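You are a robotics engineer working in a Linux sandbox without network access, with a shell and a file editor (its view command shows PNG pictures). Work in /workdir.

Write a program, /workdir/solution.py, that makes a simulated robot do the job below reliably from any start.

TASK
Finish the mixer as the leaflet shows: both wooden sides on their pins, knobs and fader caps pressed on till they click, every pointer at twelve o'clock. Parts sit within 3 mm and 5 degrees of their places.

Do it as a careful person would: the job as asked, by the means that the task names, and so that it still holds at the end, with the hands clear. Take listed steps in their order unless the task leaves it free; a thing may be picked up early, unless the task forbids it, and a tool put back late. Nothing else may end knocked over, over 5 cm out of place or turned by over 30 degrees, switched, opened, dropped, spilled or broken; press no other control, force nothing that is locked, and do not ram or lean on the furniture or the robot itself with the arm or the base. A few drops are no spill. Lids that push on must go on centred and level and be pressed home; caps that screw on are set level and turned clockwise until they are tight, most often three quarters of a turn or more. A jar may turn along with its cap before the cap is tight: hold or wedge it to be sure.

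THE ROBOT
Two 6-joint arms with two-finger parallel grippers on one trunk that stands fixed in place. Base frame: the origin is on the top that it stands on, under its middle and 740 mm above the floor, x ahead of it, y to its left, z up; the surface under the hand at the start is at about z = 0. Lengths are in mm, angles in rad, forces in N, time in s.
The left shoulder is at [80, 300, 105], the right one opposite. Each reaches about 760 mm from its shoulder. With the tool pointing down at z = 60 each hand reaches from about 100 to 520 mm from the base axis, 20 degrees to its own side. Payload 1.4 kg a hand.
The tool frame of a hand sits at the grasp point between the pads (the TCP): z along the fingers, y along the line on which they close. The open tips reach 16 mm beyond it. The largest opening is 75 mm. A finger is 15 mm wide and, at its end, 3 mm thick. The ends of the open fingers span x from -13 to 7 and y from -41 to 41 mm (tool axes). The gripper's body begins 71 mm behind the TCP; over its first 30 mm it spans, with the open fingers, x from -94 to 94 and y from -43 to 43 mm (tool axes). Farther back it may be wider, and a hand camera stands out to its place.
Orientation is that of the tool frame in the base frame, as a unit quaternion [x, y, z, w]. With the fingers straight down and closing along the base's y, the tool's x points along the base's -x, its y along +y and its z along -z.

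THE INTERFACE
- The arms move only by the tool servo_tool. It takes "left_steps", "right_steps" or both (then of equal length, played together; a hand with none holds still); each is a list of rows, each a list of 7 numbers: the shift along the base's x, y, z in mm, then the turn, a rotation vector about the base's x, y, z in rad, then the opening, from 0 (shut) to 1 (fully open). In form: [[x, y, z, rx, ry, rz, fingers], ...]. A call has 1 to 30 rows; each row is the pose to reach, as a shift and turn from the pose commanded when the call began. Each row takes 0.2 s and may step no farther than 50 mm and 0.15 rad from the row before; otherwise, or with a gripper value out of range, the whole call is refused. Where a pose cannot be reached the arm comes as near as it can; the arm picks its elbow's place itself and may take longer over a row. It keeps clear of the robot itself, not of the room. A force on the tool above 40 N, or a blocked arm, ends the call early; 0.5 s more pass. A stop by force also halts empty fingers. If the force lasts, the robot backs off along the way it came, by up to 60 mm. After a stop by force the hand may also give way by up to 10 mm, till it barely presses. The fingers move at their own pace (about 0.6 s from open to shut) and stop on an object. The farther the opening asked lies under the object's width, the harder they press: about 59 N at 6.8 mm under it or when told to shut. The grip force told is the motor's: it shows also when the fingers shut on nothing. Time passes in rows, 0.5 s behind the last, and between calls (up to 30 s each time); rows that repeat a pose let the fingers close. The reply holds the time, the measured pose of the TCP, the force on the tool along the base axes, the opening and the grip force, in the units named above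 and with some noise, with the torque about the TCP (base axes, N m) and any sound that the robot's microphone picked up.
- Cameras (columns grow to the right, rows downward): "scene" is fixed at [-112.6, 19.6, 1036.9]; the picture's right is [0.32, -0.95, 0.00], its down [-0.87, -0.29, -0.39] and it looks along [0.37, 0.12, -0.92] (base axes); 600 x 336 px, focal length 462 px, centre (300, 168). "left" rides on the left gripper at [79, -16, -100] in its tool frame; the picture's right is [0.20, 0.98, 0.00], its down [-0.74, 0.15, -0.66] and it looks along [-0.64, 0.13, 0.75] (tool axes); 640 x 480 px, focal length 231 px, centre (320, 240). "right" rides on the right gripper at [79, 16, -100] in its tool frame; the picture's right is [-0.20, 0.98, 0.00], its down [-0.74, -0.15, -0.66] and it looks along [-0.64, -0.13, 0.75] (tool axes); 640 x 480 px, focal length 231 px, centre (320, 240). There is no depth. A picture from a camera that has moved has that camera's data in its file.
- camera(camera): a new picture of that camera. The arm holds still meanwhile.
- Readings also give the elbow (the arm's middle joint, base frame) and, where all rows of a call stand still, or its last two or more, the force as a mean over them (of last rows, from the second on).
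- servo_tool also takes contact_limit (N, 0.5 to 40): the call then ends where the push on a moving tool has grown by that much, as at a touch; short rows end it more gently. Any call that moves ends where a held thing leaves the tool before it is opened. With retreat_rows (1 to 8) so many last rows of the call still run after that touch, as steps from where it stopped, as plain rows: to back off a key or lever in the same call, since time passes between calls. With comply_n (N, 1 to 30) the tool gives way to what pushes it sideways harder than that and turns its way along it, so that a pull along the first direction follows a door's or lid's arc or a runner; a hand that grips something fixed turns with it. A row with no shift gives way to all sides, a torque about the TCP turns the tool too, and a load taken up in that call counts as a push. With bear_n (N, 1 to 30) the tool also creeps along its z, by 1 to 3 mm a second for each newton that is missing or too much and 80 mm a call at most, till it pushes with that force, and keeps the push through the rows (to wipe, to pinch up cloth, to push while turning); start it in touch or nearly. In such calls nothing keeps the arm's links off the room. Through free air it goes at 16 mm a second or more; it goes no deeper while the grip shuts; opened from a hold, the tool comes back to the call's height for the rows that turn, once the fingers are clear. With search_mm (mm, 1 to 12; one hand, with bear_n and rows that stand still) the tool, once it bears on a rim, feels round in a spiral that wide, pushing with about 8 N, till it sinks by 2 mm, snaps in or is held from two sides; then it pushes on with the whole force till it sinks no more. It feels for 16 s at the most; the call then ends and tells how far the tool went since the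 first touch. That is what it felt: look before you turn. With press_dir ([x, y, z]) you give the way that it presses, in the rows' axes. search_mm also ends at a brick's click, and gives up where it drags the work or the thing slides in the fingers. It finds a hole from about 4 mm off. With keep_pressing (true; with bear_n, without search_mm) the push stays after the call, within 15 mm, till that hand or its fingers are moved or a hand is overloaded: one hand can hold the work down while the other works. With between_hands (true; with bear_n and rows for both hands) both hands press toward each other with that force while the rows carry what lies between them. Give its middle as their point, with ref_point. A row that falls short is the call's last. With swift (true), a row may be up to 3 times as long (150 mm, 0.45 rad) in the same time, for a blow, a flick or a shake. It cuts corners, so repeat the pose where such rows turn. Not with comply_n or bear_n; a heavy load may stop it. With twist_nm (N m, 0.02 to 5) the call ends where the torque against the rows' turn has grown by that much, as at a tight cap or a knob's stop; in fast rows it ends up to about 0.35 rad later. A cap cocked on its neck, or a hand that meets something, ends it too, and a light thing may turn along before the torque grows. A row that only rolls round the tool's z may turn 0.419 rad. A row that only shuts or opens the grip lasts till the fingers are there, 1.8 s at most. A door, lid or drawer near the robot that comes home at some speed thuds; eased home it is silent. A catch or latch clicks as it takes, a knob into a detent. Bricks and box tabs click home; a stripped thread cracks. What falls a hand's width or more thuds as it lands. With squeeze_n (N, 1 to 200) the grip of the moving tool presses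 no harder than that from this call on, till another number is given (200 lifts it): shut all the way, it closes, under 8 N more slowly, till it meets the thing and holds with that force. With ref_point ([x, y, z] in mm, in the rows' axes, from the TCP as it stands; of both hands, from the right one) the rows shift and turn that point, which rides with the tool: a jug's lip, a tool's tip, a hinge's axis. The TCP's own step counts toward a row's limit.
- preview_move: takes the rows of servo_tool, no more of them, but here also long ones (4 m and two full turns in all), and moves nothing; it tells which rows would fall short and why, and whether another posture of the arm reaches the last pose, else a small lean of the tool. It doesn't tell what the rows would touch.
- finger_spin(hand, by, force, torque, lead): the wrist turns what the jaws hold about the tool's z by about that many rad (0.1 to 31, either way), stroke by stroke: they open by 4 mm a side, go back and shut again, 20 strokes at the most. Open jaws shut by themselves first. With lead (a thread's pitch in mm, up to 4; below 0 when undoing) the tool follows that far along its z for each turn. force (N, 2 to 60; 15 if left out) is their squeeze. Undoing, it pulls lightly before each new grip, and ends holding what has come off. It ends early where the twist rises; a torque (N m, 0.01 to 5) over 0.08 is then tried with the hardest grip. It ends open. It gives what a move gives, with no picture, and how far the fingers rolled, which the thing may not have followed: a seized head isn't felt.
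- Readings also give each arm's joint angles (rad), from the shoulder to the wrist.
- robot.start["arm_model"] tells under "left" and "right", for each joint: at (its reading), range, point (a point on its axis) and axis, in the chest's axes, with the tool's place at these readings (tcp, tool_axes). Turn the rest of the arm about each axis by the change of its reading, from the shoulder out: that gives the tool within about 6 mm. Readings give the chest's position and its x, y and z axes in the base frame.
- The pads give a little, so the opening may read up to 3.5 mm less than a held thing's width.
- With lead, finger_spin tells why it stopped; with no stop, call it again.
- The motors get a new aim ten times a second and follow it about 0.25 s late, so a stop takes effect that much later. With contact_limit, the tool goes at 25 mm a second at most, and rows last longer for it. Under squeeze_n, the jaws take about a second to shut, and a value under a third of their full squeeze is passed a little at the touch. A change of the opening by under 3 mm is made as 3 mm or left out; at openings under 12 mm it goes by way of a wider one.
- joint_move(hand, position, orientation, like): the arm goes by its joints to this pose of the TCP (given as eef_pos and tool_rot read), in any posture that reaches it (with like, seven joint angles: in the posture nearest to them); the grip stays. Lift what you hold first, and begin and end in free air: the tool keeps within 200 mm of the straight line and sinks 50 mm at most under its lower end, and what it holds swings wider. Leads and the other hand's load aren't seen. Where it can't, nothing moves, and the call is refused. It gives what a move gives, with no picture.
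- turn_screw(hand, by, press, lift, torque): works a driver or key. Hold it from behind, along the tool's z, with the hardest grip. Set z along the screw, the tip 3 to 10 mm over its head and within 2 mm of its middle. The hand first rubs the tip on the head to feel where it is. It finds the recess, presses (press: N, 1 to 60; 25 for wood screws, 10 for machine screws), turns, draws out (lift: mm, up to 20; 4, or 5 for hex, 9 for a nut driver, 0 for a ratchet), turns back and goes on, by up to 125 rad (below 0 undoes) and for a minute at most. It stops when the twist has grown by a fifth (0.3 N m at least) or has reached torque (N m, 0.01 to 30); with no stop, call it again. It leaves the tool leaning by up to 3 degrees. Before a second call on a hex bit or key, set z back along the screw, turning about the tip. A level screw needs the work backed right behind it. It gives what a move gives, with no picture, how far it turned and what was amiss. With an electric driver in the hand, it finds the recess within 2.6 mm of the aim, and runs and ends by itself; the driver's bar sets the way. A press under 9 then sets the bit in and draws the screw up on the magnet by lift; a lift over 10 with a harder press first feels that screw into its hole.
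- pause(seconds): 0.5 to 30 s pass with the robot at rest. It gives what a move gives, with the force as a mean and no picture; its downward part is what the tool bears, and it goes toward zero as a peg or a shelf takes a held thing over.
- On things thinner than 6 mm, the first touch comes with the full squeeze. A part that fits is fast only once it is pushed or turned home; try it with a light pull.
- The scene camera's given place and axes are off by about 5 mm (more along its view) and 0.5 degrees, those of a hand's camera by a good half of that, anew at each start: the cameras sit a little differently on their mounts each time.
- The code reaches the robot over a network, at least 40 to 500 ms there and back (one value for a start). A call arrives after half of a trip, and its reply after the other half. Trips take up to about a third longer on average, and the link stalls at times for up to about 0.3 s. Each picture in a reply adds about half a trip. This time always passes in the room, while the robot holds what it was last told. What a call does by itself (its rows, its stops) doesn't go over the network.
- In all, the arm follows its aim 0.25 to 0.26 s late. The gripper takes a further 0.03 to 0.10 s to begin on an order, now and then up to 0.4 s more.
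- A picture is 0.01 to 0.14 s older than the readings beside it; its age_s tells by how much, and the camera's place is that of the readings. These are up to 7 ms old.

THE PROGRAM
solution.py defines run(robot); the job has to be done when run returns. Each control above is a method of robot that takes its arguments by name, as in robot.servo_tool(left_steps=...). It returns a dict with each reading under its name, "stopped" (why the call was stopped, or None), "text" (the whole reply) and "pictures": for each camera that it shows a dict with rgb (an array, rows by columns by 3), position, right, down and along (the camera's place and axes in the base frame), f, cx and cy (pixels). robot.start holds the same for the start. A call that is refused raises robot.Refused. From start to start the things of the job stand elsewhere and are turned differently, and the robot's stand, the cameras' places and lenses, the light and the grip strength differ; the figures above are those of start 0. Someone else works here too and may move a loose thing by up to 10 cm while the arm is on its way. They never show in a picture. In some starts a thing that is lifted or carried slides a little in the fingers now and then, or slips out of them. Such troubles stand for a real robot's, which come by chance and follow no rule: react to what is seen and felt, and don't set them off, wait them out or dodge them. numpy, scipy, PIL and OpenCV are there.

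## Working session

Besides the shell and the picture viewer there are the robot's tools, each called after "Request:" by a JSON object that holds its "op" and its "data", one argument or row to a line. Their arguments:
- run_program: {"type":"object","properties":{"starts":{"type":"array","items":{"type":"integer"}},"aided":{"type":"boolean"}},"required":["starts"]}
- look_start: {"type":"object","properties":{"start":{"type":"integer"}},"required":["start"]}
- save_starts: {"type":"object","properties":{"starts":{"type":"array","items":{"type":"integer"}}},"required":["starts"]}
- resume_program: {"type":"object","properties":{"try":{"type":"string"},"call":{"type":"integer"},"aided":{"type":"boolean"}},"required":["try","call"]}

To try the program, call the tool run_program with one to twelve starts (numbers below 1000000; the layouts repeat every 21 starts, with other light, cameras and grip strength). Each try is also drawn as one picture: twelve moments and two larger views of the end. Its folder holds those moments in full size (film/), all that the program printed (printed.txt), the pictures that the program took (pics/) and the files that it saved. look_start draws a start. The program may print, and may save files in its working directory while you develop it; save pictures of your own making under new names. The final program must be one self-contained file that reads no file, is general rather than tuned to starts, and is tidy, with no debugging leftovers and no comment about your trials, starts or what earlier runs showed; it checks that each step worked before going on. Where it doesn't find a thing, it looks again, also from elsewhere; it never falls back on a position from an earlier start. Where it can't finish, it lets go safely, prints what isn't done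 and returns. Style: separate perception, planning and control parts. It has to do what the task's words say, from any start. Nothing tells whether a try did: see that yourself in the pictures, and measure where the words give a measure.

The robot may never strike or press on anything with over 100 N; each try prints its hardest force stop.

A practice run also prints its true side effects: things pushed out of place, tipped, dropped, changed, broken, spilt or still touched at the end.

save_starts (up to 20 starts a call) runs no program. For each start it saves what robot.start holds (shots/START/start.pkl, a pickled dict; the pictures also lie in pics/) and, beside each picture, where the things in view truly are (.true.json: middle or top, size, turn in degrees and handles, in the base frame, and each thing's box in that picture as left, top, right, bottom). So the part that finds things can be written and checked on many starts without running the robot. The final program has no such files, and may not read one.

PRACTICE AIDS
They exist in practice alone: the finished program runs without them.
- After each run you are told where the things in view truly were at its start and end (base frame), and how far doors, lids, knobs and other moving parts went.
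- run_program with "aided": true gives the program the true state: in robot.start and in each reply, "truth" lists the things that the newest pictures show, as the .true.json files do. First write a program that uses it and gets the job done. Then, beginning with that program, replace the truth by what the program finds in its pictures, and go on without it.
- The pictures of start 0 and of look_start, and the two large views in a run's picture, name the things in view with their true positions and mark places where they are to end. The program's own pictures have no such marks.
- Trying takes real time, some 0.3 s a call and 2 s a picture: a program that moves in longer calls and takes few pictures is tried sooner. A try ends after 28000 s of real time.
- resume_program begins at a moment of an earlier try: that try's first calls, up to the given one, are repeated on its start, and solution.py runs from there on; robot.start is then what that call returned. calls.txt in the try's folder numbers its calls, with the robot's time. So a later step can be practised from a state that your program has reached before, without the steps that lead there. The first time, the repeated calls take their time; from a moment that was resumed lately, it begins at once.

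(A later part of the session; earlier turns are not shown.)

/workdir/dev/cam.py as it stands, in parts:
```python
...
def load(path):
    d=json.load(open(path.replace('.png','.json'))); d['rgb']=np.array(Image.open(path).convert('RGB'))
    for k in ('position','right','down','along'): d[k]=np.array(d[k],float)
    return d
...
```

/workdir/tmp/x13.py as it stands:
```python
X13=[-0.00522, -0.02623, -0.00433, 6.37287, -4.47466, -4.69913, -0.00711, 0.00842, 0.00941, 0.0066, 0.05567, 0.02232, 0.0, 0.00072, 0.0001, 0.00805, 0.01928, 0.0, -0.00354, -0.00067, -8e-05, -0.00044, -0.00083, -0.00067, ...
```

View /workdir/tmp/a.png

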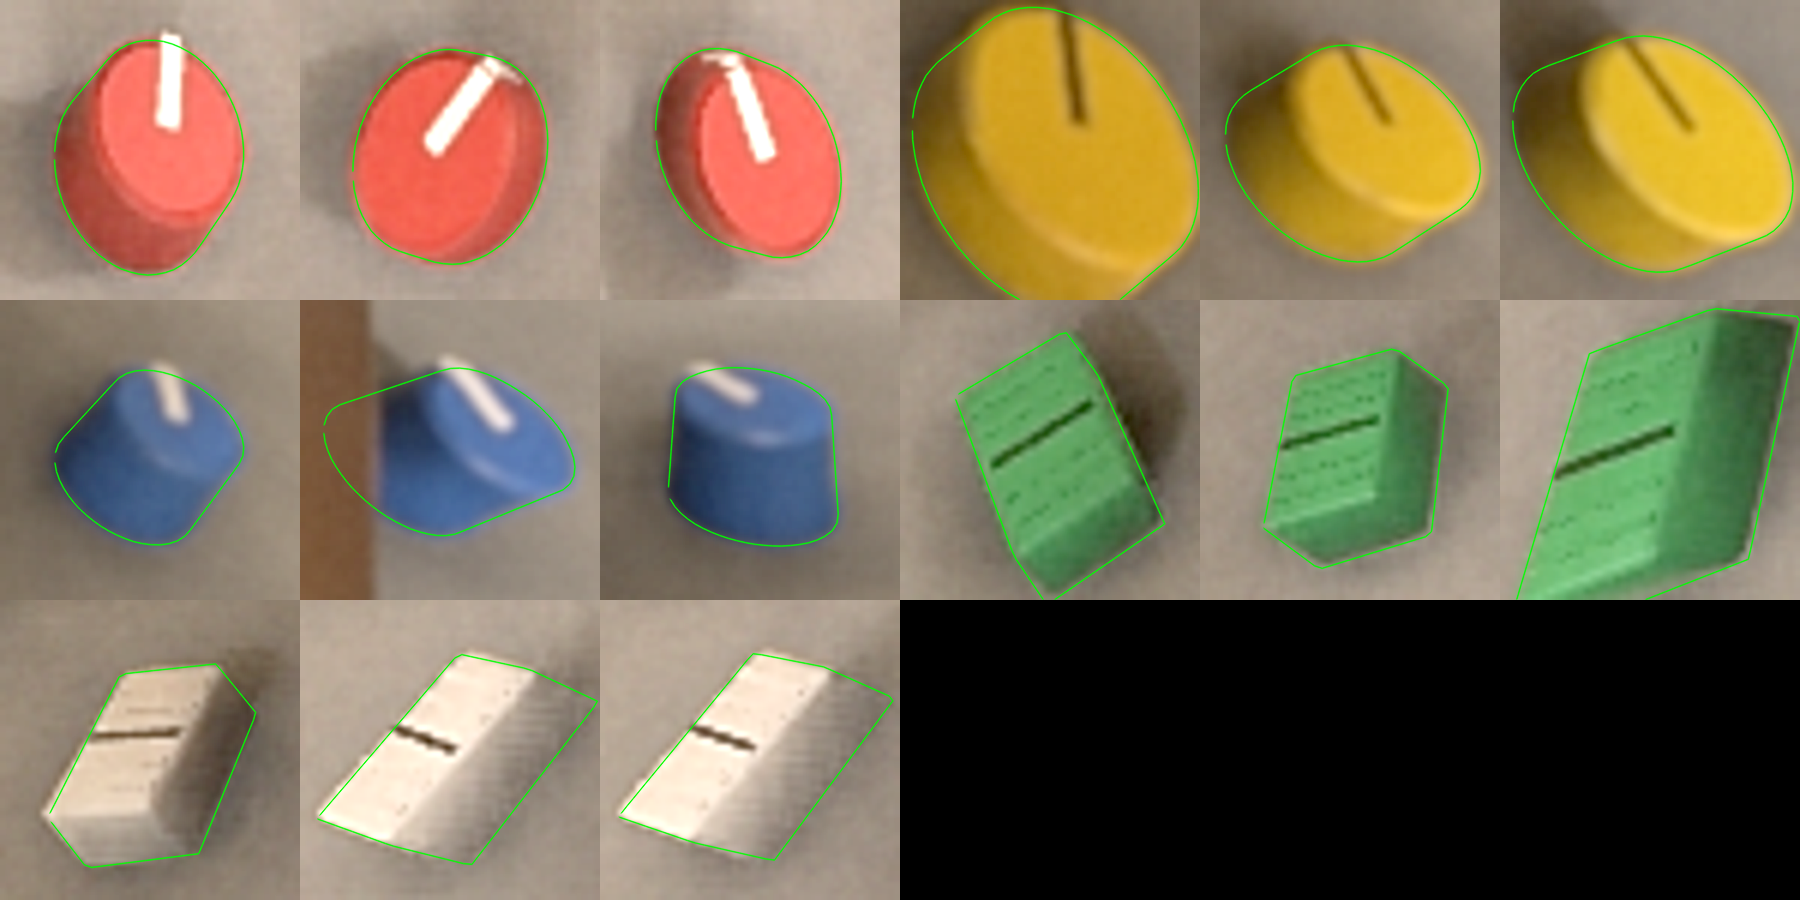

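```bash
cd /workdir; ls; ls dev tmp runs; cat dev/explore_lib.py
```

```text
dev
pics
runs
shots
solution.py
start0
tmp
dev:
ba.py
ba2.py
cal1.py
cal2.py
calib.py
cam.py
e2.py
e3.py
explore_lib.py
face.py
fit.py
kin0.py
meas.py
mont.py
ov.py
poses6.py
t_cal.py

runs:
003_start5
004_start0
005_start13
006_start13

tmp:
a.png
b.png
ba.pkl
ba2.pkl
cal_005_start13.pkl
f1.py
lay.py
m0.png
m1.png
montage.py
o1.py
o2.py
p6.pkl
s0.png
tab.py
tri.py
x13.py
import numpy as np, pickle, time
from scipy.spatial.transform import Rotation as Rot
np.set_printoptions(precision=3,suppress=True,linewidth=150)
DOWN=np.array([[-1.,0,0],[0,1,0],[0,0,-1]])
def Rz(a): return Rot.from_euler('z',a).as_matrix()
def Ry(a): return Rot.from_euler('y',a).as_matrix()
def Rx(a): return Rot.from_euler('x',a).as_matrix()
rad=np.radians
SIDE={'left':1.,'right':-1.}
LO=np.array([-2.583,-1.536,0.30,-1.536,-1.536,-2.059]); HI=np.array([2.583,2.059,3.054,1.536,1.536,2.059])
def qread(h,a):
    s=SIDE[h]; return np.array([-s*a[0],a[1],a[3],a[4],s*(a[5]-np.pi/2),s*a[6]])
def fk(h,q,full=False):
    b=np.array([60,300*SIDE[h],105.]); R1=Rz(q[0]); sh=b+R1@[20,0,0]
    R2=R1@Ry(q[1]); el=sh+R2@[0,0,264]; R3=R2@Ry(q[2]-np.pi/2); j4=el+R3@[245,0,60]
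    R4=R3@Ry(q[3]-np.pi/2); w=j4+R4@[0,0,-74]; R5=R4@Rx(q[4]); R6=R5@Rz(q[5]); p=w+R6@[-44,0,-166.3]
    if full: return p,R6@DOWN,np.array([b,sh,el,j4,w,w]),np.array([R1[:,2],R1[:,1],R1[:,1],R1[:,1],R4[:,0],R5[:,2]])
    return p,R6@DOWN
def jac(h,q):
    p,R,P,A=fk(h,q,True); return np.vstack([np.cross(A,p-P).T,A.T])
def ik(h,p,R):
    R6=R@DOWN; w=np.array(p)-R6@[-44,0,-166.3]-[60,300*SIDE[h],105]
    q1=np.arctan2(w[1],w[0]); th,q5,q6=Rot.from_matrix(Rz(-q1)@R6).as_euler('YXZ')
    r=np.hypot(w[0],w[1])-20+74*np.sin(th); z=w[2]+74*np.cos(th)
    L=np.hypot(245,60); c=(r*r+z*z-264**2-L*L)/(2*264*L)
    if abs(c)>1: return None
    e=np.arccos(c); q2=np.arctan2(r,z)-np.arctan2(L*np.sin(e),264+L*np.cos(e)); q3=e+np.arctan2(60,245)
    return np.array([q1,q2,q3,th+np.pi-q2-q3,q5,q6])
def ok(q,m=0.03): return q is not None and (q>LO+m).all() and (q<HI-m).all()
def tool(yaw,pitch=0,roll=0): return Rz(rad(yaw))@Ry(-rad(pitch))@Rx(rad(roll))@DOWN
class X:
    def __init__(s,robot):
        s.r=robot; s.last=robot.start; s.grip={'left':1.,'right':1.}; s.log=[('start',{},{k:v for k,v in robot.start.items()})]
        s.cmd={h:s.pose(h) for h in SIDE}
    def call(s,name,**kw):
        r=getattr(s.r,name)(**kw); s.log.append((name,kw,dict(r),dict(s.cmd)))
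        if 'left_eef_pos' in r: s.last=r
        return r
    def pose(s,h):
        return np.array(s.last[h+'_eef_pos']),Rot.from_quat(s.last[h+'_tool_rot']).as_matrix()
    def q(s,h): return qread(h,s.last[h+'_joint angles'])
    def poses(s,h,poses,g=None,quiet=False,**kw):
        if g is not None: s.grip[h]=g
        for i in range(0,len(poses),30):
            p0,R0=s.cmd[h]
            rows=[[float(v) for v in list(p-p0)+list(Rot.from_matrix(R@R0.T).as_rotvec())+[s.grip[h]]] for p,R in poses[i:i+30]]
            s.cmd[h]=poses[i:i+30][-1]
            r=s.call('servo_tool',**{h+'_steps':rows},**kw)
        p,R=s.pose(h)
        extra=[l for l in r['text'].split('\n') if not l.startswith(('clock','left_','right_','chest','left joints','right joints'))]
        if not quiet: print(h[0],'at',p,'lag',p-s.cmd[h][0],'dq',((s.q(h)-ik(h,*s.cmd[h]))*1000).round(),'F',r[h+'_wrist_force'],'op',r[h+'_opening'],r['stopped'] or '',r['clock'],extra or '')
        return r
    def line(s,h,p,R=None,step=40,hold=1,n=None,**kw):
        p0,R0=s.cmd[h]; R=R0 if R is None else R; p=np.array(p,float)
        rv=Rot.from_matrix(R@R0.T).as_rotvec()
        n=n or max(1,int(np.ceil(max(np.linalg.norm(p-p0)/step,np.linalg.norm(rv)/0.14))))
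        P=[(p0+(p-p0)*(i+1)/n,Rot.from_rotvec(rv*(i+1)/n).as_matrix()@R0) for i in range(n)]
        return s.poses(h,P+[P[-1]]*hold,**kw)
    def rel(s,h,d,**kw): return s.line(h,s.cmd[h][0]+np.array(d),**kw)
    def joint(s,h,p,R,hold=1,**kw):
        q0=ik(h,*s.cmd[h]); q1=ik(h,p,R)
        for n in range(1,90):
            P=[fk(h,q0+(q1-q0)*i/n) for i in range(n+1)]
            if all(np.linalg.norm(a[0]-b[0])<45 and Rot.from_matrix(a[1]@b[1].T).magnitude()<.14 for a,b in zip(P,P[1:])): break
        return s.poses(h,P[1:]+[P[-1]]*hold,**kw)
    def pic(s,c): return s.call('camera',camera=c)['pictures'][c]
    def save(s): pickle.dump(s.log,open('log.pkl','wb'))
```

```bash
cd /workdir; cat dev/face.py; cat dev/calib.py; cat dev/t_cal.py
```

```text
import numpy as np, cv2
from scipy.spatial import cKDTree
from scipy.spatial.transform import Rotation as Rot
from scipy import ndimage
CH=np.array([-82.,-42,-2,38,80])
def face_marks():
    P=[(x+s*10.5,-73+7.5*k) for x in CH for s in (-1,1) for k in range(9)]
    for x,y,r in [(x,y,13.5) for y in (68,26) for x in CH[:4]]+[(CH[4],47,16.5)]:
        P+=[(x+r*np.sin(a),y+r*np.cos(a)) for a in np.radians(27*np.arange(-5,6))]
    return np.c_[P,np.zeros(len(P))]
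MARKS=face_marks()
def blobs(rgb):
    g=rgb.astype(np.float32).mean(2)
    bg=cv2.medianBlur(g.astype(np.uint8),11).astype(np.float32)
    d=g-bg
    m=(d>np.maximum(10,0.2*bg)).astype(np.uint8)
    n,lab,st,ce=cv2.connectedComponentsWithStats(m)
    grown=np.where(lab>0,lab,cv2.dilate(lab.astype(np.float32),np.ones((3,3),np.uint8)).astype(int)).ravel()
    w=np.clip(d,0,None).ravel(); yy,xx=np.indices(g.shape)
    s=np.bincount(grown,w,n)+1e-9
    uv=np.c_[np.bincount(grown,w*xx.ravel(),n)/s,np.bincount(grown,w*yy.ravel(),n)/s]+.5
    keep=(st[:,4]<=110)&(st[:,0]>0)&(st[:,1]>0)&(st[:,0]+st[:,2]<g.shape[1])&(st[:,1]+st[:,3]<g.shape[0])
    return uv[keep]
def T(R,t):
    M=np.eye(4);M[:3,:3]=R;M[:3,3]=t;return M
def inv(M): return T(M[:3,:3].T,-M[:3,:3].T@M[:3,3])
def app(M,P): return np.asarray(P)@M[:3,:3].T+M[:3,3]
def camT(c): return T(np.stack([c['right'],c['down'],c['along']],1),c['position'])
def icp(M,xy,tree,f,radii):
    # M: face -> camera
    for r in radii:
        Q=app(M,MARKS); z=np.maximum(Q[:,2],1); uv=Q[:,:2]/z[:,None]
        d,j=tree.query(uv); lim=np.maximum(r/z,.7/f); okk=(d<lim)&(Q[:,2]>30)
        if okk.sum()<10: return M,0,okk
        Q=Q[okk];uv=uv[okk];e=xy[j[okk]]-uv; w=1/np.sqrt(1+(3*d[okk]/lim[okk])**2)
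        x,y,iz=uv[:,0],uv[:,1],1/Q[:,2]; o=0*x
        J=np.stack([np.stack([-x*y,1+x*x,-y,iz,o,-x*iz],1),np.stack([-1-y*y,x*y,x,o,iz,-y*iz],1)],1)
        s=np.linalg.lstsq((J*w[:,None,None]).reshape(-1,6),(e*w[:,None]).ravel(),rcond=None)[0]
        M=T(Rot.from_rotvec(s[:3]).as_matrix(),s[3:])@M
    return M,np.exp(-(d[okk]*f/.4)**2).sum(),okk
def match(c,cam,yaws,centre,reach,tilts=(0,),top=6):
    """cam: prior camera->world; face plane at z=centre[2]"""
    B=blobs(c['rgb']); xy=(B-[c['cx'],c['cy']])/c['f']; tree=cKDTree(xy); hyp=[]
    for a in tilts:
      for b in tilts:
        C=cam.copy(); C[:3,:3]=Rot.from_rotvec(np.radians([a,b,0])).as_matrix()@cam[:3,:3]
        d=np.c_[xy,np.ones(len(xy))]@C[:3,:3].T; d=d[d[:,2]<-.25]
        W=(C[:3,3]+d*((centre[2]-C[2,3])/d[:,2:]))[:,:2]-centre[:2]
        W=W[np.linalg.norm(W,axis=1)<reach+130]; n=int(reach)
        for yaw in yaws:
            R=Rot.from_euler('z',yaw).as_matrix()
            o=((W[:,None]-(MARKS@R.T)[None,:,:2]).reshape(-1,2)+reach)/2
            o=o[((o>=0)&(o<n)).all(1)].astype(int)
            H=np.bincount(o[:,0]*n+o[:,1],minlength=n*n).reshape(n,n).astype(np.float32)
            H=cv2.GaussianBlur(H,(0,0),.7)-cv2.GaussianBlur(H,(0,0),3)
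            for _ in range(2):
                i,j=np.unravel_index(H.argmax(),H.shape)
                hyp.append((H[i,j],inv(C)@T(R,centre+[2*i+1-reach,2*j+1-reach,0]))); H[max(i-2,0):i+3,max(j-2,0):j+3]=0
    hyp.sort(key=lambda h:-h[0])
    res=[icp(M,xy,tree,c['f'],(3,3,3,2.5,2,1.5,1,.5,.5)) for _,M in hyp[:top]]
    return max(res,key=lambda r:r[1])
def grav(h,q):
    p,R,P,A=fk(h,q,True)
    com=[(1,(P[1]+P[2])/2,1.5),(2,(P[2]+P[3])/2,1.0),(3,(P[3]+P[4])/2,.45),(4,P[4],.4),(5,P[4]+R@[5,0,70],.8)]
    return np.array([sum(np.cross((c-P[j])/1000,[0,0,-9.81*m])@A[j] for k,c,m in com if k>=j) for j in range(6)])
def se3(v): return T(Rot.from_rotvec(v[:3]).as_matrix(),v[3:])
def mount(h):
    s=SIDE[h]; R=Rot.from_matrix(np.array([[.203*s,-.739,-.642],[.979,.154*s,.133*s],[0,-.656,.755]])).as_matrix()
    return T(R,[78.7,-16.06,-99.9] if s>0 else [78.2,16.33,-101.36])
FACE_Z=46.
class Cal:
    def __init__(s,mix):
        sd=np.r_[[.02]*3,[5]*3,[.02,.02,.02,.03,.04,.03],[0,.0015,.002,.005,.015,0],[.0015]+[.001]*5,[.008]*3,[2.5,2.5,4]]
        m=np.zeros(30); m[18:24]=[-.003,0,0,-.0007,-.0007,-.0005]
        s.x=np.r_[m,m,mix]; s.P=np.diag(np.r_[sd,sd,15,15,.05]**2)
    def sl(s,h): return slice(0,30) if h=='left' else slice(30,60)
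    def tool(s,h,q,lag=np.zeros(6),x=None):
        v=(s.x if x is None else x)[s.sl(h)]; B=T(np.eye(3),[60,300*SIDE[h],0])
        p,R=fk(h,q+v[6:12]+v[12:18]*grav(h,q)+v[18:24]*np.tanh(lag/.003))
        return B@se3(v[:6])@inv(B)@T(R,p)
    def eye(s,h,x=None): return mount(h)@se3((s.x if x is None else x)[s.sl(h)][24:30])
    def face(s,x=None):
        x=s.x if x is None else x; return T(Rz(x[62]),[x[60],x[61],FACE_Z])
    def update(s,h,q,lag,M):
        def r(x):
            W=s.tool(h,q,lag,x); O=s.face(x)@inv(M)@inv(s.eye(h,x))
            return np.r_[W[:3,3]-O[:3,3],Rot.from_matrix(W[:3,:3]@O[:3,:3].T).as_rotvec()]
        N=np.diag([.35]*3+[.0015]*3)**2; x=s.x.copy(); idx=list(range(63))[s.sl(h)]+[60,61,62]; first=r(x)
        for it in range(2):
            r0=r(x); J=np.zeros((6,63))
            for i in idx:
                d=x.copy(); d[i]+=1e-5; J[:,i]=(r(d)-r0)/1e-5
            K=s.P@J.T@np.linalg.inv(J@s.P@J.T+N); x=s.x-K@(r0+J@(s.x-x))
        s.x=x; s.P=s.P-K@J@s.P
        return first
    def solve(s,h,W):
        G=W.copy()
        for i in range(5):
            q=ik(h,G[:3,3],G[:3,:3])
            if q is None: return None
            G=G@inv(s.tool(h,q))@W
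        return q
import sys; sys.path.insert(0,'/workdir/dev')
from face import *; from explore_lib import *
exec(open('/workdir/dev/calib.py').read())
tr,D=pickle.load(open(f'/workdir/tmp/cal_005_start13.pkl','rb'))
c=Cal([281,-14,rad(-84)]); c.P[60,60]=c.P[61,61]=.1; c.P[62,62]=.004**2
for d in D:
    h=d['h']; E=d['C']@inv(mount(h)); q=ik(h,E[:3,3],Rot.from_matrix(E[:3,:3]).as_matrix())
    r=c.update(h,q,d['qc']-q,d['M']); print(h[0],(r*[1,1,1,1000,1000,1000]).round(1),end='; ')
print(); print(repr(c.x.round(5).tolist())); print(np.sqrt(np.diag(c.P))[:30].reshape(5,6)*1000)
open('/workdir/tmp/x13.py','w').write('X13='+repr(c.x.round(5).tolist())+'\n')
```

```bash
cd /workdir; cat dev/fit.py; cat dev/e3.py; cat dev/ov.py dev/cam.py; cat tmp/f1.py
```

```text
def ring(r,z,n=40):
    a=np.arange(n)*2*np.pi/n; return np.c_[r*np.cos(a),r*np.sin(a),np.full(n,z)]
def slab(a,b,z): return np.array([[a,b,z],[-a,b,z],[-a,-b,z],[a,-b,z]],float)
def proj(c,Q): return Q[...,:2]/Q[...,2:]*c['f']+[c['cx'],c['cy']]
def outline(V,M,c,gap=1.5):
    uv=proj(c,app(M,V)); i=cv2.convexHull(uv.astype(np.float32),returnPoints=False)[:,0]; j=np.roll(i,-1)
    d=uv[j]-uv[i]; L=np.linalg.norm(d,axis=1); cum=np.r_[0,np.cumsum(L)]
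    s=np.arange(gap/2,cum[-1],gap); k=np.searchsorted(cum,s)-1; t=((s-cum[k])/L[k])[:,None]
    n=np.c_[d[k,1],-d[k,0]]/L[k,None]; P=V[i[k]]*(1-t)+V[j[k]]*t
    n*=np.sign(((uv[i[k]]-uv.mean(0))*n).sum(1))[:,None]
    return P,n
def sample(img,uv):
    uv=(uv-.5).astype(np.float32); return cv2.remap(img,uv[...,0],uv[...,1],cv2.INTER_CUBIC,borderMode=cv2.BORDER_REPLICATE)
def edges(img,uv,n,reach=2.5):
    o=np.arange(-reach-1,reach+1.01,.5); p=sample(img,uv[:,None]+o[None,:,None]*n[:,None])
    g=np.linalg.norm(p[:,2:]-p[:,:-2],axis=2); o=o[1:-1]
    k=np.clip((g*np.exp(-(o/reach)**2/2)).argmax(1),1,len(o)-2); i=np.arange(len(k))
    a,b,c=g[i,k-1],g[i,k],g[i,k+1]
    return o[k]+.25*np.clip((a-c)/np.minimum(a-2*b+c,-1e-6),-2,2),b
def feat(rgb,wl=.35):
    f=rgb.astype(np.float32); return np.dstack([wl*f.mean(2),f[...,0]-f[...,1],f[...,2]-f[...,1]])
def run(robot):
    x=X(robot); cal=Cal([281,-14,rad(-84)]); cal.x=np.array(X13)
    def cmdpose(h,p,R):
        q=cal.solve(h,T(R,p)); 
        if not ok(q,0): print('UNREACH',h,p,q)
        return fk(h,q)
    def go(h,p,R,j=False,**kw): return (x.joint if j else x.line)(h,*cmdpose(h,p,R),**kw)
    try:
        L,Rr='left','right'
        homeR=x.cmd[Rr]
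        # pins from both sides
        for h,s in ((L,1),(Rr,-1)):
            for p,yaw,pitch in (([300,s*200,110],-s*80,10),([260,s*150,110],-s*70,10),([230,s*110-14,100],-s*50,0),([330,s*100-14,100],-s*100,0),([300,s*70-14,100],-s*90,10)):
                go(h,p,tool(yaw,pitch),True); x.pic(h)
            go(h,[300,s*250,125],tool(0,5),True)
        RL=tool(-90,80); RR=tool(90,80)
        for name,(px,py),z,yaw in (('knob',(402,292),19,0),('cap',(398,211),19,37),('panel',(326,150),50,2)):
            go(L,[px,py,110],tool(yaw),True,g=.55); go(L,[px,py,z+45],tool(yaw)); x.pic(L)
            go(L,[px,py,z],tool(yaw),step=15); x.pic(L)
            x.rel(L,[0,0,0],g=0,hold=3); x.pic(L)
            go(L,[px,py,120],tool(yaw)); x.pic(L)
            go(L,[300,200,200],tool(-20,40),True)
            d=40 if name=='panel' else 0
            go(L,[300,30+d,220],RL,True); x.pic(L)
            go(Rr,[300,-100,300],RR,True); x.pic(Rr)
            go(Rr,[300,-20,290],RR,True); x.pic(Rr)
            go(Rr,[316,25,295],RR,True); x.pic(Rr)
            go(Rr,[300,-100,300],RR,True)
            go(L,[300,100,200],tool(-20,10) if 0 else tool(0,25),True); 
            go(Rr,[300,30-d*2,270],RR,True); x.pic(Rr); x.pic('scene')
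            go(Rr,[300,-150,280],RR,True)
            go(L,[300,200,200],tool(-20,40),True)
            go(L,[px,py,120],tool(yaw),True); go(L,[px,py,z+1],tool(yaw),step=15)
            x.rel(L,[0,0,0],g=.55,hold=3); go(L,[px,py,110],tool(yaw))
    finally: x.save()
import sys; sys.path.insert(0,'/workdir/dev')
from face import *; import pickle
from PIL import Image
def px(M,c,P):
    Q=app(M,P); return Q[...,:2]/Q[...,2:]*c['f']+[c['cx'],c['cy']]
def circ(x,y,z,r): a=np.linspace(0,2*np.pi,25); return np.c_[x+r*np.cos(a),y+r*np.sin(a),z+0*a]
def rectl(x0,x1,y0,y1,z): return np.array([[x0,y0,z],[x1,y0,z],[x1,y1,z],[x0,y1,z],[x0,y0,z]],float)
def crop(M,c,P,lines,r=22,s=8,g=2.):
    u,v=np.round(px(M,c,np.array(P,float))).astype(int)
    im=np.array(Image.fromarray(c['rgb']).crop((u-r,v-r,u+r,v+r)).resize((2*r*s,2*r*s),Image.BICUBIC))
    im=(255*np.clip(im/255*g,0,1)**.7).astype(np.uint8)
    for L in lines:
        L=np.array(L,float)
        if (app(M,L)[:,2]<5).any(): continue
        cv2.polylines(im,[np.round(((px(M,c,L)-[u-r,v-r])*s-.5)*16).astype(np.int32)],False,(0,255,0),1,cv2.LINE_AA,4)
    return im[::-1,::-1]
def grid(ims,cols,out='/workdir/tmp/a.png'):
    ims=list(ims); ims+=[0*ims[0]]*(-len(ims)%cols)
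    Image.fromarray(np.vstack([np.hstack(ims[i:i+cols]) for i in range(0,len(ims),cols)])).save(out)
import json,numpy as np,cv2
from PIL import Image
def load(path):
    d=json.load(open(path.replace('.png','.json'))); d['rgb']=np.array(Image.open(path).convert('RGB'))
    for k in ('position','right','down','along'): d[k]=np.array(d[k],float)
    return d
def proj(c,P):
    Q=(np.asarray(P,float)-c['position'])@np.stack([c['right'],c['down'],c['along']]).T
    return np.stack([c['cx']+c['f']*Q[...,0]/Q[...,2],c['cy']+c['f']*Q[...,1]/Q[...,2]],-1)
exec(open('/workdir/dev/ov.py').read()); exec(open('/workdir/dev/fit.py').read())
from scipy.optimize import least_squares
np.set_printoptions(precision=2,suppress=True,linewidth=150)
D=pickle.load(open('/workdir/tmp/p6.pkl','rb')); tr,D5=pickle.load(open('/workdir/tmp/cal_005_start13.pkl','rb'))
V=[(v[0],v[1],k[4]) for k,v in D.items() if k[:3] not in ('015','002','099','101','104','106')]+[(d['M'],d['c'],d['h'][0]) for d in D5]
Wm=T(Rot.from_euler('z',-84,degrees=True).as_matrix(),[281,-14,48])
def knob(s): return np.vstack([ring(s[0],0),ring(s[1],s[2]-s[3]),ring(s[1]-s[3],s[2])])
def cap(s): return np.vstack([slab(s[0],s[1],0),slab(s[2],s[3],s[4]-.6),slab(s[2]-.6,s[3]-.6,s[4])])
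def run(xy,yaw,shape,s0,free,wl,cam='l'):
    p=app(inv(Wm),[*xy,0]); x=np.r_[p,np.radians(yaw+84),s0]; views=[]
    pose=lambda x:T(Rot.from_euler('z',x[3]).as_matrix(),x[:3])
    for M,c,h in V:
        Q=app(M,p+[0,0,9]); uv=proj(c,Q)
        if h==cam and Q[2]>0 and 30<uv[0]<610 and 30<uv[1]<190 and np.linalg.norm(Q)<330: views.append((M,c,feat(c['rgb'],wl)))
    if len(views)<2: return []
    for it in range(12):
        obs=[]
        for M,c,im in views:
            P,n=outline(shape(x[4:]),M@pose(x),c); uv=proj(c,app(M@pose(x),P)); o,g=edges(im,uv,n,4 if it<5 else 2)
            obs.append((uv+o[:,None]*n,n,np.clip(g/15,0,1)))
        def res(y):
            z=x.copy(); z[:4]=y[:4]; z[4:][free]=y[4:]; r=[]
            for (M,c,im),(q,n,w) in zip(views,obs):
                uv=proj(c,app(M@pose(z),shape(z[4:]))); r.append(w*((uv@n.T).max(0)-(q*n).sum(1)))
            return np.r_[np.concatenate(r),(y[4:]-np.array(s0)[free])*(3 if it<6 else .3),(y[3]-x[3])]
        s=least_squares(res,np.r_[x[:4],x[4:][free]],loss='cauchy',f_scale=.3); x[:4]=s.x[:4]; x[4:][free]=s.x[4:]
    print(xy,len(views),app(Wm,x[:3]),np.degrees(x[3]).round(1)-84,x[4:],np.median(abs(s.fun)).round(2))
    ims=[]
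    for M,c,im in views[:3]:
        P,n=outline(shape(x[4:]),M@pose(x),c); ims.append(crop(M@pose(x),c,[0,0,9],[P],r=25,s=6,g=1.4))
    return ims
ims=[]
for xy in ((198,171),(195,225)): ims+=run(xy,0,knob,[8.5,7.7,18,.8],[0,1,2],.35)
ims+=run((298,-243),0,knob,[11.5,10.7,18,.8],[0,1,2],.35,'r');ims+=run((377,-222),0,knob,[8.5,7.7,18,.8],[0,1,2],.35,'r')
ims+=run((327,213),-108,cap,[7,12,6.5,11.5,14],[0,1,2,3,4],.35);ims+=run((398,211),37,cap,[7,12,6.5,11.5,14],[0,1,2,3,4],1)
grid(ims,6)
```

View /workdir/start0/pics/000_scene.png

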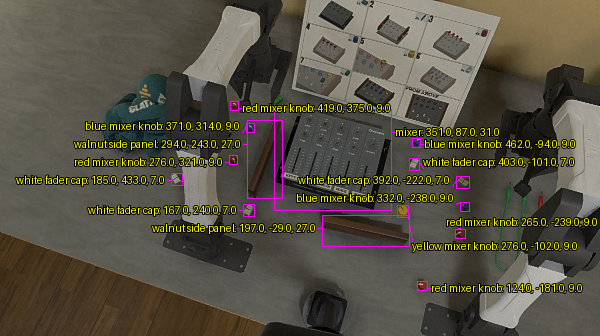

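```bash
cd /workdir; ls runs/006_start13 runs/006_start13/* | head -60; cat runs/006_start13/printed.txt | head -30; python3 -c "
import json
d=json.load(open('shots/13/pics/000_scene.true.json')) if __import__('os').path.exists('shots/13/pics/000_scene.true.json') else None
print(d)
"; ls shots/13 shots/13/pics
```

```text
runs/006_start13/calls.txt
runs/006_start13/film.png
runs/006_start13/log.pkl
runs/006_start13/printed.txt
runs/006_start13/solution.py

runs/006_start13:
calls.txt
film
film.png
log.pkl
pics
printed.txt
solution.py

runs/006_start13/film:
00_0s.png
01_13s.png
02_25s.png
03_43s.png
04_52s.png
05_62s.png
06_76s.png
07_87s.png
08_93s.png
09_111s.png
10_122s.png
11_132s.png

runs/006_start13/pics:
000_left.json
000_left.png
000_right.json
000_right.png
000_scene.json
000_scene.png
002_left.json
002_left.png
004_left.json
004_left.png
007_left.json
007_left.png
009_left.json
009_left.png
011_left.json
011_left.png
015_right.json
015_right.png
017_right.json
017_right.png
020_right.json
020_right.png
022_right.json
022_right.png
024_right.json
024_right.png
029_left.json
029_left.png
031_left.json
031_left.png
l at [300.3 197.5 111.6] lag [ 1.589  1.427 -1.362] dq [ 3. 13. -5.  2. 10. 12.] F [2.6, 0.0, 0.0] op 75.0  3.0 
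l at [258.1 145.5 113. ] lag [ 1.154 -0.626 -0.854] dq [  5.  14.  -8.   4. -10. -10.] F [2.0, -0.3, 0.7] op 75.0  4.3 
l at [223.9  92.3 104. ] lag [-1.105 -0.864 -0.57 ] dq [ -1.  -9.  11. -11.  -7.  -0.] F [-0.9, 1.6, -0.9] op 75.0  5.8 
l at [323.1  81.7 102.9] lag [-3.121 -1.475  1.236] dq [ -7. -10.  10.  -5.  -4.   6.] F [-2.7, 0.8, -1.6] op 75.0  8.1 
l at [297.8  53.9 100. ] lag [ 1.536  1.296 -4.029] dq [ 2. 11.  3. -2.  5. -4.] F [1.3, -0.7, 0.9] op 75.0  9.3 
l at [302.8 245.6 128.9] lag [ 2.961 -2.053  0.335] dq [ -3.  10. -10.  -3.  -6. -11.] F [2.9, -0.4, 0.3] op 75.0  12.6 
r at [ 302.  -201.5  113.3] lag [ 1.968 -1.996 -0.787] dq [-6. 10. -7.  2. -9. -6.] F [2.8, 0.3, 0.8] op 75.0  15.6 
r at [ 260.6 -150.1  112.7] lag [ 0.201 -0.567 -1.836] dq [-7.  9.  0.  3.  6.  7.] F [3.3, -0.3, 0.5] op 75.0  16.9 
r at [ 229.8 -124.   104.7] lag [-0.392 -0.049 -0.404] dq [-2. -7.  8. -7.  4.  4.] F [-2.5, -3.5, -1.7] op 75.0  18.4 
r at [ 327.6 -112.6  104.4] lag [-2.793  0.762  0.096] dq [  6. -16.  22. -14.   3.  -8.] F [-2.5, -2.2, -0.7] op 75.0  20.7 
r at [302.8 -85.4 102.6] lag [ 2.267 -2.232 -1.708] dq [-6. 12. -6.  8. -6.  7.] F [4.8, 2.8, 2.0] op 75.0  22.0 
r at [ 302.  -248.2  129.3] lag [3.381 2.473 0.211] dq [  6.   8. -10.  -7.   6.   8.] F [1.0, 0.5, 1.6] op 75.0  25.3 
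l at [400.4 290.5 112.7] lag [-1.911 -0.898  0.126] dq [ -4. -22.  30. -23.   5.   6.] F [-3.9, -0.3, -2.2] op 41.0  26.7 
l at [402.3 291.4  71.4] lag [ 0.059 -0.229  4.844] dq [ -2. -21.   8.  -4.   5.   5.] F [-0.3, -0.5, 1.0] op 41.0  27.9 
l at [402.  291.4  26.8] lag [-0.139 -0.455  5.314] dq [ -3. -22.   9.  -3.   5.   6.] F [0.3, 0.0, 2.2] op 41.0  29.5 
l at [401.7 291.1  25.4] lag [-0.439 -0.755  3.914] dq [ -3. -18.   9.  -3.   2.   6.] F [-1.7, -0.8, 1.6] op 15.5  31.2 
l at [401.9 290.4 113.4] lag [-0.421 -0.949 -9.17 ] dq [ -1.  18.  16. -13.   2.   4.] F [0.7, 0.7, -1.5] op 15.5  32.7 
l at [300.6 194.6 205.6] lag [ 0.485 -2.538 -0.153] dq [ -5.  14. -12.   9.  -2.   2.] F [1.4, 0.7, 2.0] op 15.5  34.8 
l at [297.   36.2 234.3] lag [1.335 2.101 4.585] dq [  5. -12. -13.  21.  11.   4.] F [2.3, 0.8, 1.6] op 15.5  37.8 
r at [302.5 -98.2 302.4] lag [-0.158  0.108 -1.577] dq [  4.  -5.   4.  -8. -17. -26.] F [1.2, 0.3, 0.3] op 75.0  41.9 
r at [302.1 -19.9 298.5] lag [-1.388 -1.715  4.419] dq [-3. -9. -8.  9. -1. -2.] F [1.6, -0.1, 2.2] op 75.0  43.2 
r at [316.2  24.3 297.9] lag [-3.482 -2.503 -1.233] dq [ -1. -13.  13.  10.  -3.  -1.] F [-2.0, -2.8, -1.6] op 75.0  44.5 
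r at [303.6 -98.  298.9] lag [ 0.942  0.308 -5.077] dq [ 2.  5.  8.  3. -8.  2.] F [0.1, 1.6, -0.5] op 75.0  46.2 
l at [296.4  99.5 202.8] lag [-1.081  1.263 -0.874] dq [  1. -11.  15.  -7.  -3.  -2.] F [-0.8, 1.5, -2.0] op 15.5  50.1 
r at [302.   29.4 279.2] lag [-1.542 -2.555  4.88 ] dq [ -5. -13.  -3.   9.   7.   8.] F [0.4, 0.4, 0.9] op 75.0  51.7 
UNREACH right [300, -150, 280] [-0.019 -0.058  1.624  1.686  1.399  1.693]
r at [ 299.8 -141.2  274.7] lag [-1.932  6.92  -9.913] dq [  40.  -41.   58. -162.  -31. -157.] F [-3.3, 3.0, -3.0] op 75.0  53.7 ['right hand out of reach, approached as far as the arm can: row 6 (row 6: joint 4 at its end (1 is at the shoulder); short by 8.0 mm and 0.017 rad)']
l at [299.6 196.9 205.6] lag [-0.515 -0.238 -0.153] dq [-9.  4. -5.  9. 12.  8.] F [0.1, -2.6, 2.3] op 15.5  55.3 
l at [401.1 290.1 123. ] lag [-1.221 -1.249  0.43 ] dq [ -7. -12.  14.  -9.   9.   6.] F [-4.0, -0.2, -1.0] op 15.5  57.3 
l at [403.8 290.7  28.5] lag [ 1.658 -1.15   6.012] dq [ -7. -14.  -8.   8.   9.   6.] F [0.4, -0.5, 1.5] op 15.5  59.5 
{'time_s': 0.0, 'things': [{'name': 'mixer', 'centre': [281.0, -14.0, 31.0], 'size': [245.0, 190.0, 61.0], 'yaw': -84.0, 'tilt': 0, 'foot_top_z': [0.0, 61.0], 'box': [231, 105, 340, 195]}, {'name': 'walnut side panel', 'centre': [326.0, 150.0, 27.0], 'size': [16.0, 190.0, 54.0], 'yaw': -88.0, 'tilt': 0, 'foot_top_z': [0.0, 54.0], 'box': [208, 87, 221, 171]}, {'name': 'walnut side panel', 'centre': [296.0, -181.0, 27.0], 'size': [16.0, 190.0, 54.0], 'yaw': -88.0, 'tilt': 0, 'foot_top_z': [0.0, 54.0], 'box': [350, 102, 363, 187]}, {'name': 'red mixer knob', 'centre': [198.0, 171.0, 9.0], 'size': [17.0, 17.0, 18.0], 'yaw': -165.0, 'tilt': 0, 'foot_top_z': [0.0, 18.0], 'box': [199, 180, 208, 189]}, {'name': 'red mixer knob',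 'centre': [296.0, -292.0, 9.0], 'size': [17.0, 17.0, 18.0], 'yaw': -104.0, 'tilt': 0, 'foot_top_z': [0.0, 18.0], 'box': [397, 143, 406, 152]}, {'name': 'red mixer knob', 'centre': [402.0, 292.0, 9.0], 'size': [17.0, 17.0, 18.0], 'yaw': -167.0, 'tilt': 0, 'foot_top_z': [0.0, 18.0], 'box': [155, 97, 165, 106]}, {'name': 'red mixer knob', 'centre': [88.0, -105.0, 9.0], 'size': [17.0, 17.0, 18.0], 'yaw': 160.0, 'tilt': 0, 'foot_top_z': [0.0, 18.0], 'box': [318, 230, 326, 239]}, {'name': 'blue mixer knob', 'centre': [195.0, 225.0, 9.0], 'size': [17.0, 17.0, 18.0], 'yaw': 72.0, 'tilt': 0, 'foot_top_z': [0.0, 18.0], 'box': [175, 181, 185, 189]}, {'name': 'blue mixer knob', 'centre': [377.0, -222.0, 9.0], 'size': [17.0, 17.0, 18.0], 'yaw': -49.0, 'tilt': 0, 'foot_top_z': [0.0, 18.0], 'box': [367, 110, 376, 120]}, {'name': 'blue mixer knob', 'centre': [245.0, -312.0, 9.0], 'size': [17.0, 17.0, 18.0], 'yaw': 23.0, 'tilt': 0, 'foot_top_z': [0.0, 18.0], 'box': [407, 164, 416, 173]}, {'name': 'blue mixer knob', 'centre': [461.0, 218.0, 9.0], 'size': [17.0, 17.0, 18.0], 'yaw': -176.0, 'tilt': 0, 'foot_top_z': [0.0, 18.0], 'box': [188, 75, 196, 84]}, {'name': 'yellow mixer knob', 'centre': [298.0, -243.0, 9.0], 'size': [23.0, 23.0, 18.0], 'yaw': -48.0, 'tilt': 0, 'foot_top_z': [0.0, 18.0], 'box': [375, 141, 386, 152]}, {'name': 'white fader cap', 'centre': [237.0, 240.0, 7.0], 'size': [14.0, 24.0, 14.0], 'yaw': 162.0, 'tilt': 0, 'foot_top_z': [0.0, 14.0], 'box': [169, 163, 182, 172]}, {'name': 'white fader cap', 'centre': [386.0, -353.0, 7.0], 'size': [14.0, 24.0, 14.0], 'yaw': 158.0, 'tilt': 0, 'foot_top_z': [0.0, 14.0], 'box': [420, 108, 432, 118]}, {'name': 'white fader cap', 'centre': [398.0, 211.0, 7.0], 'size': [14.0, 24.0, 14.0], 'yaw': 37.0, 'tilt': 0, 'foot_top_z': [0.0, 14.0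], 'box': [187, 98, 199, 109]}, {'name': 'white fader cap', 'centre': [341.0, -294.0, 7.0], 'size': [14.0, 24.0, 14.0], 'yaw': -23.0, 'tilt': 0, 'foot_top_z': [0.0, 14.0], 'box': [396, 125, 408, 135]}]}
shots/13:
pics
start.pkl

shots/13/pics:
000_left.json
000_left.png
000_left.true.json
000_right.json
000_right.png
000_right.true.json
000_scene.json
000_scene.png
000_scene.true.json
```

```bash
cd /workdir; ls runs/006_start13/pics/*.png | xargs -n1 basename | tr '\n' ' '; python3 dev/mont.py tmp/a.png runs/006_start13/pics/007_left.png runs/006_start13/pics/011_left.png runs/006_start13/pics/031_left.png runs/006_start13/pics/033_left.png -c 2 -s 1; cat dev/mont.py
```

```text
000_left.png 000_right.png 000_scene.png 002_left.png 004_left.png 007_left.png 009_left.png 011_left.png 015_right.png 017_right.png 020_right.png 022_right.png 024_right.png 029_left.png 031_left.png 034_left.png 036_left.png 040_left.png 042_right.png 045_right.png 047_right.png 052_right.png 053_scene.png 064_left.png 066_left.png 069_left.png 071_left.png 075_left.png 077_right.png 079_right.png 081_right.png 087_right.png 088_scene.png 099_left.png 101_left.png 104_left.png 106_left.png 110_left.png 112_right.png 114_right.png 116_right.png 121_right.png 122_scene.png import sys
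from PIL import Image, ImageDraw
def mont(files,out,cols=2,scale=1.0,rot=False,crop=None):
    ims=[]
    for f in files:
        im=Image.open(f).convert('RGB')
        if crop: im=im.crop(crop)
        if rot: im=im.rotate(180)
        im=im.resize((int(im.width*scale),int(im.height*scale)),Image.LANCZOS)
        ImageDraw.Draw(im).text((4,4),f.split('/')[-1],fill=(255,255,0)); ims.append(im)
    w=max(i.width for i in ims);h=max(i.height for i in ims)
    W=Image.new('RGB',(w*cols,h*((len(ims)+cols-1)//cols)))
    for i,im in enumerate(ims): W.paste(im,((i%cols)*w,(i//cols)*h))
    W.save(out)
if __name__=='__main__':
    import argparse
    a=argparse.ArgumentParser(); a.add_argument('out'); a.add_argument('files',nargs='+'); a.add_argument('-c',type=int,default=2); a.add_argument('-s',type=float,default=1); a.add_argument('-r',action='store_true'); a.add_argument('--crop',type=lambda s:tuple(map(int,s.split(','))))
    a=a.parse_args(); mont(a.files,a.out,a.c,a.s,a.r,a.crop)Traceback (most recent call last):
  File "/workdir/dev/mont.py", line 18, in <module>
    a=a.parse_args(); mont(a.files,a.out,a.c,a.s,a.r,a.crop)
                      ~~~~^^^^^^^^^^^^^^^^^^^^^^^^^^^^^^^^^^
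  File "/workdir/dev/mont.py", line 6, in mont
    im=Image.open(f).convert('RGB')
       ~~~~~~~~~~^^^
    fp = builtins.open(filename, "rb")
FileNotFoundError: [Errno 2] No such file or directory: 'runs/006_start13/pics/033_left.png'
```

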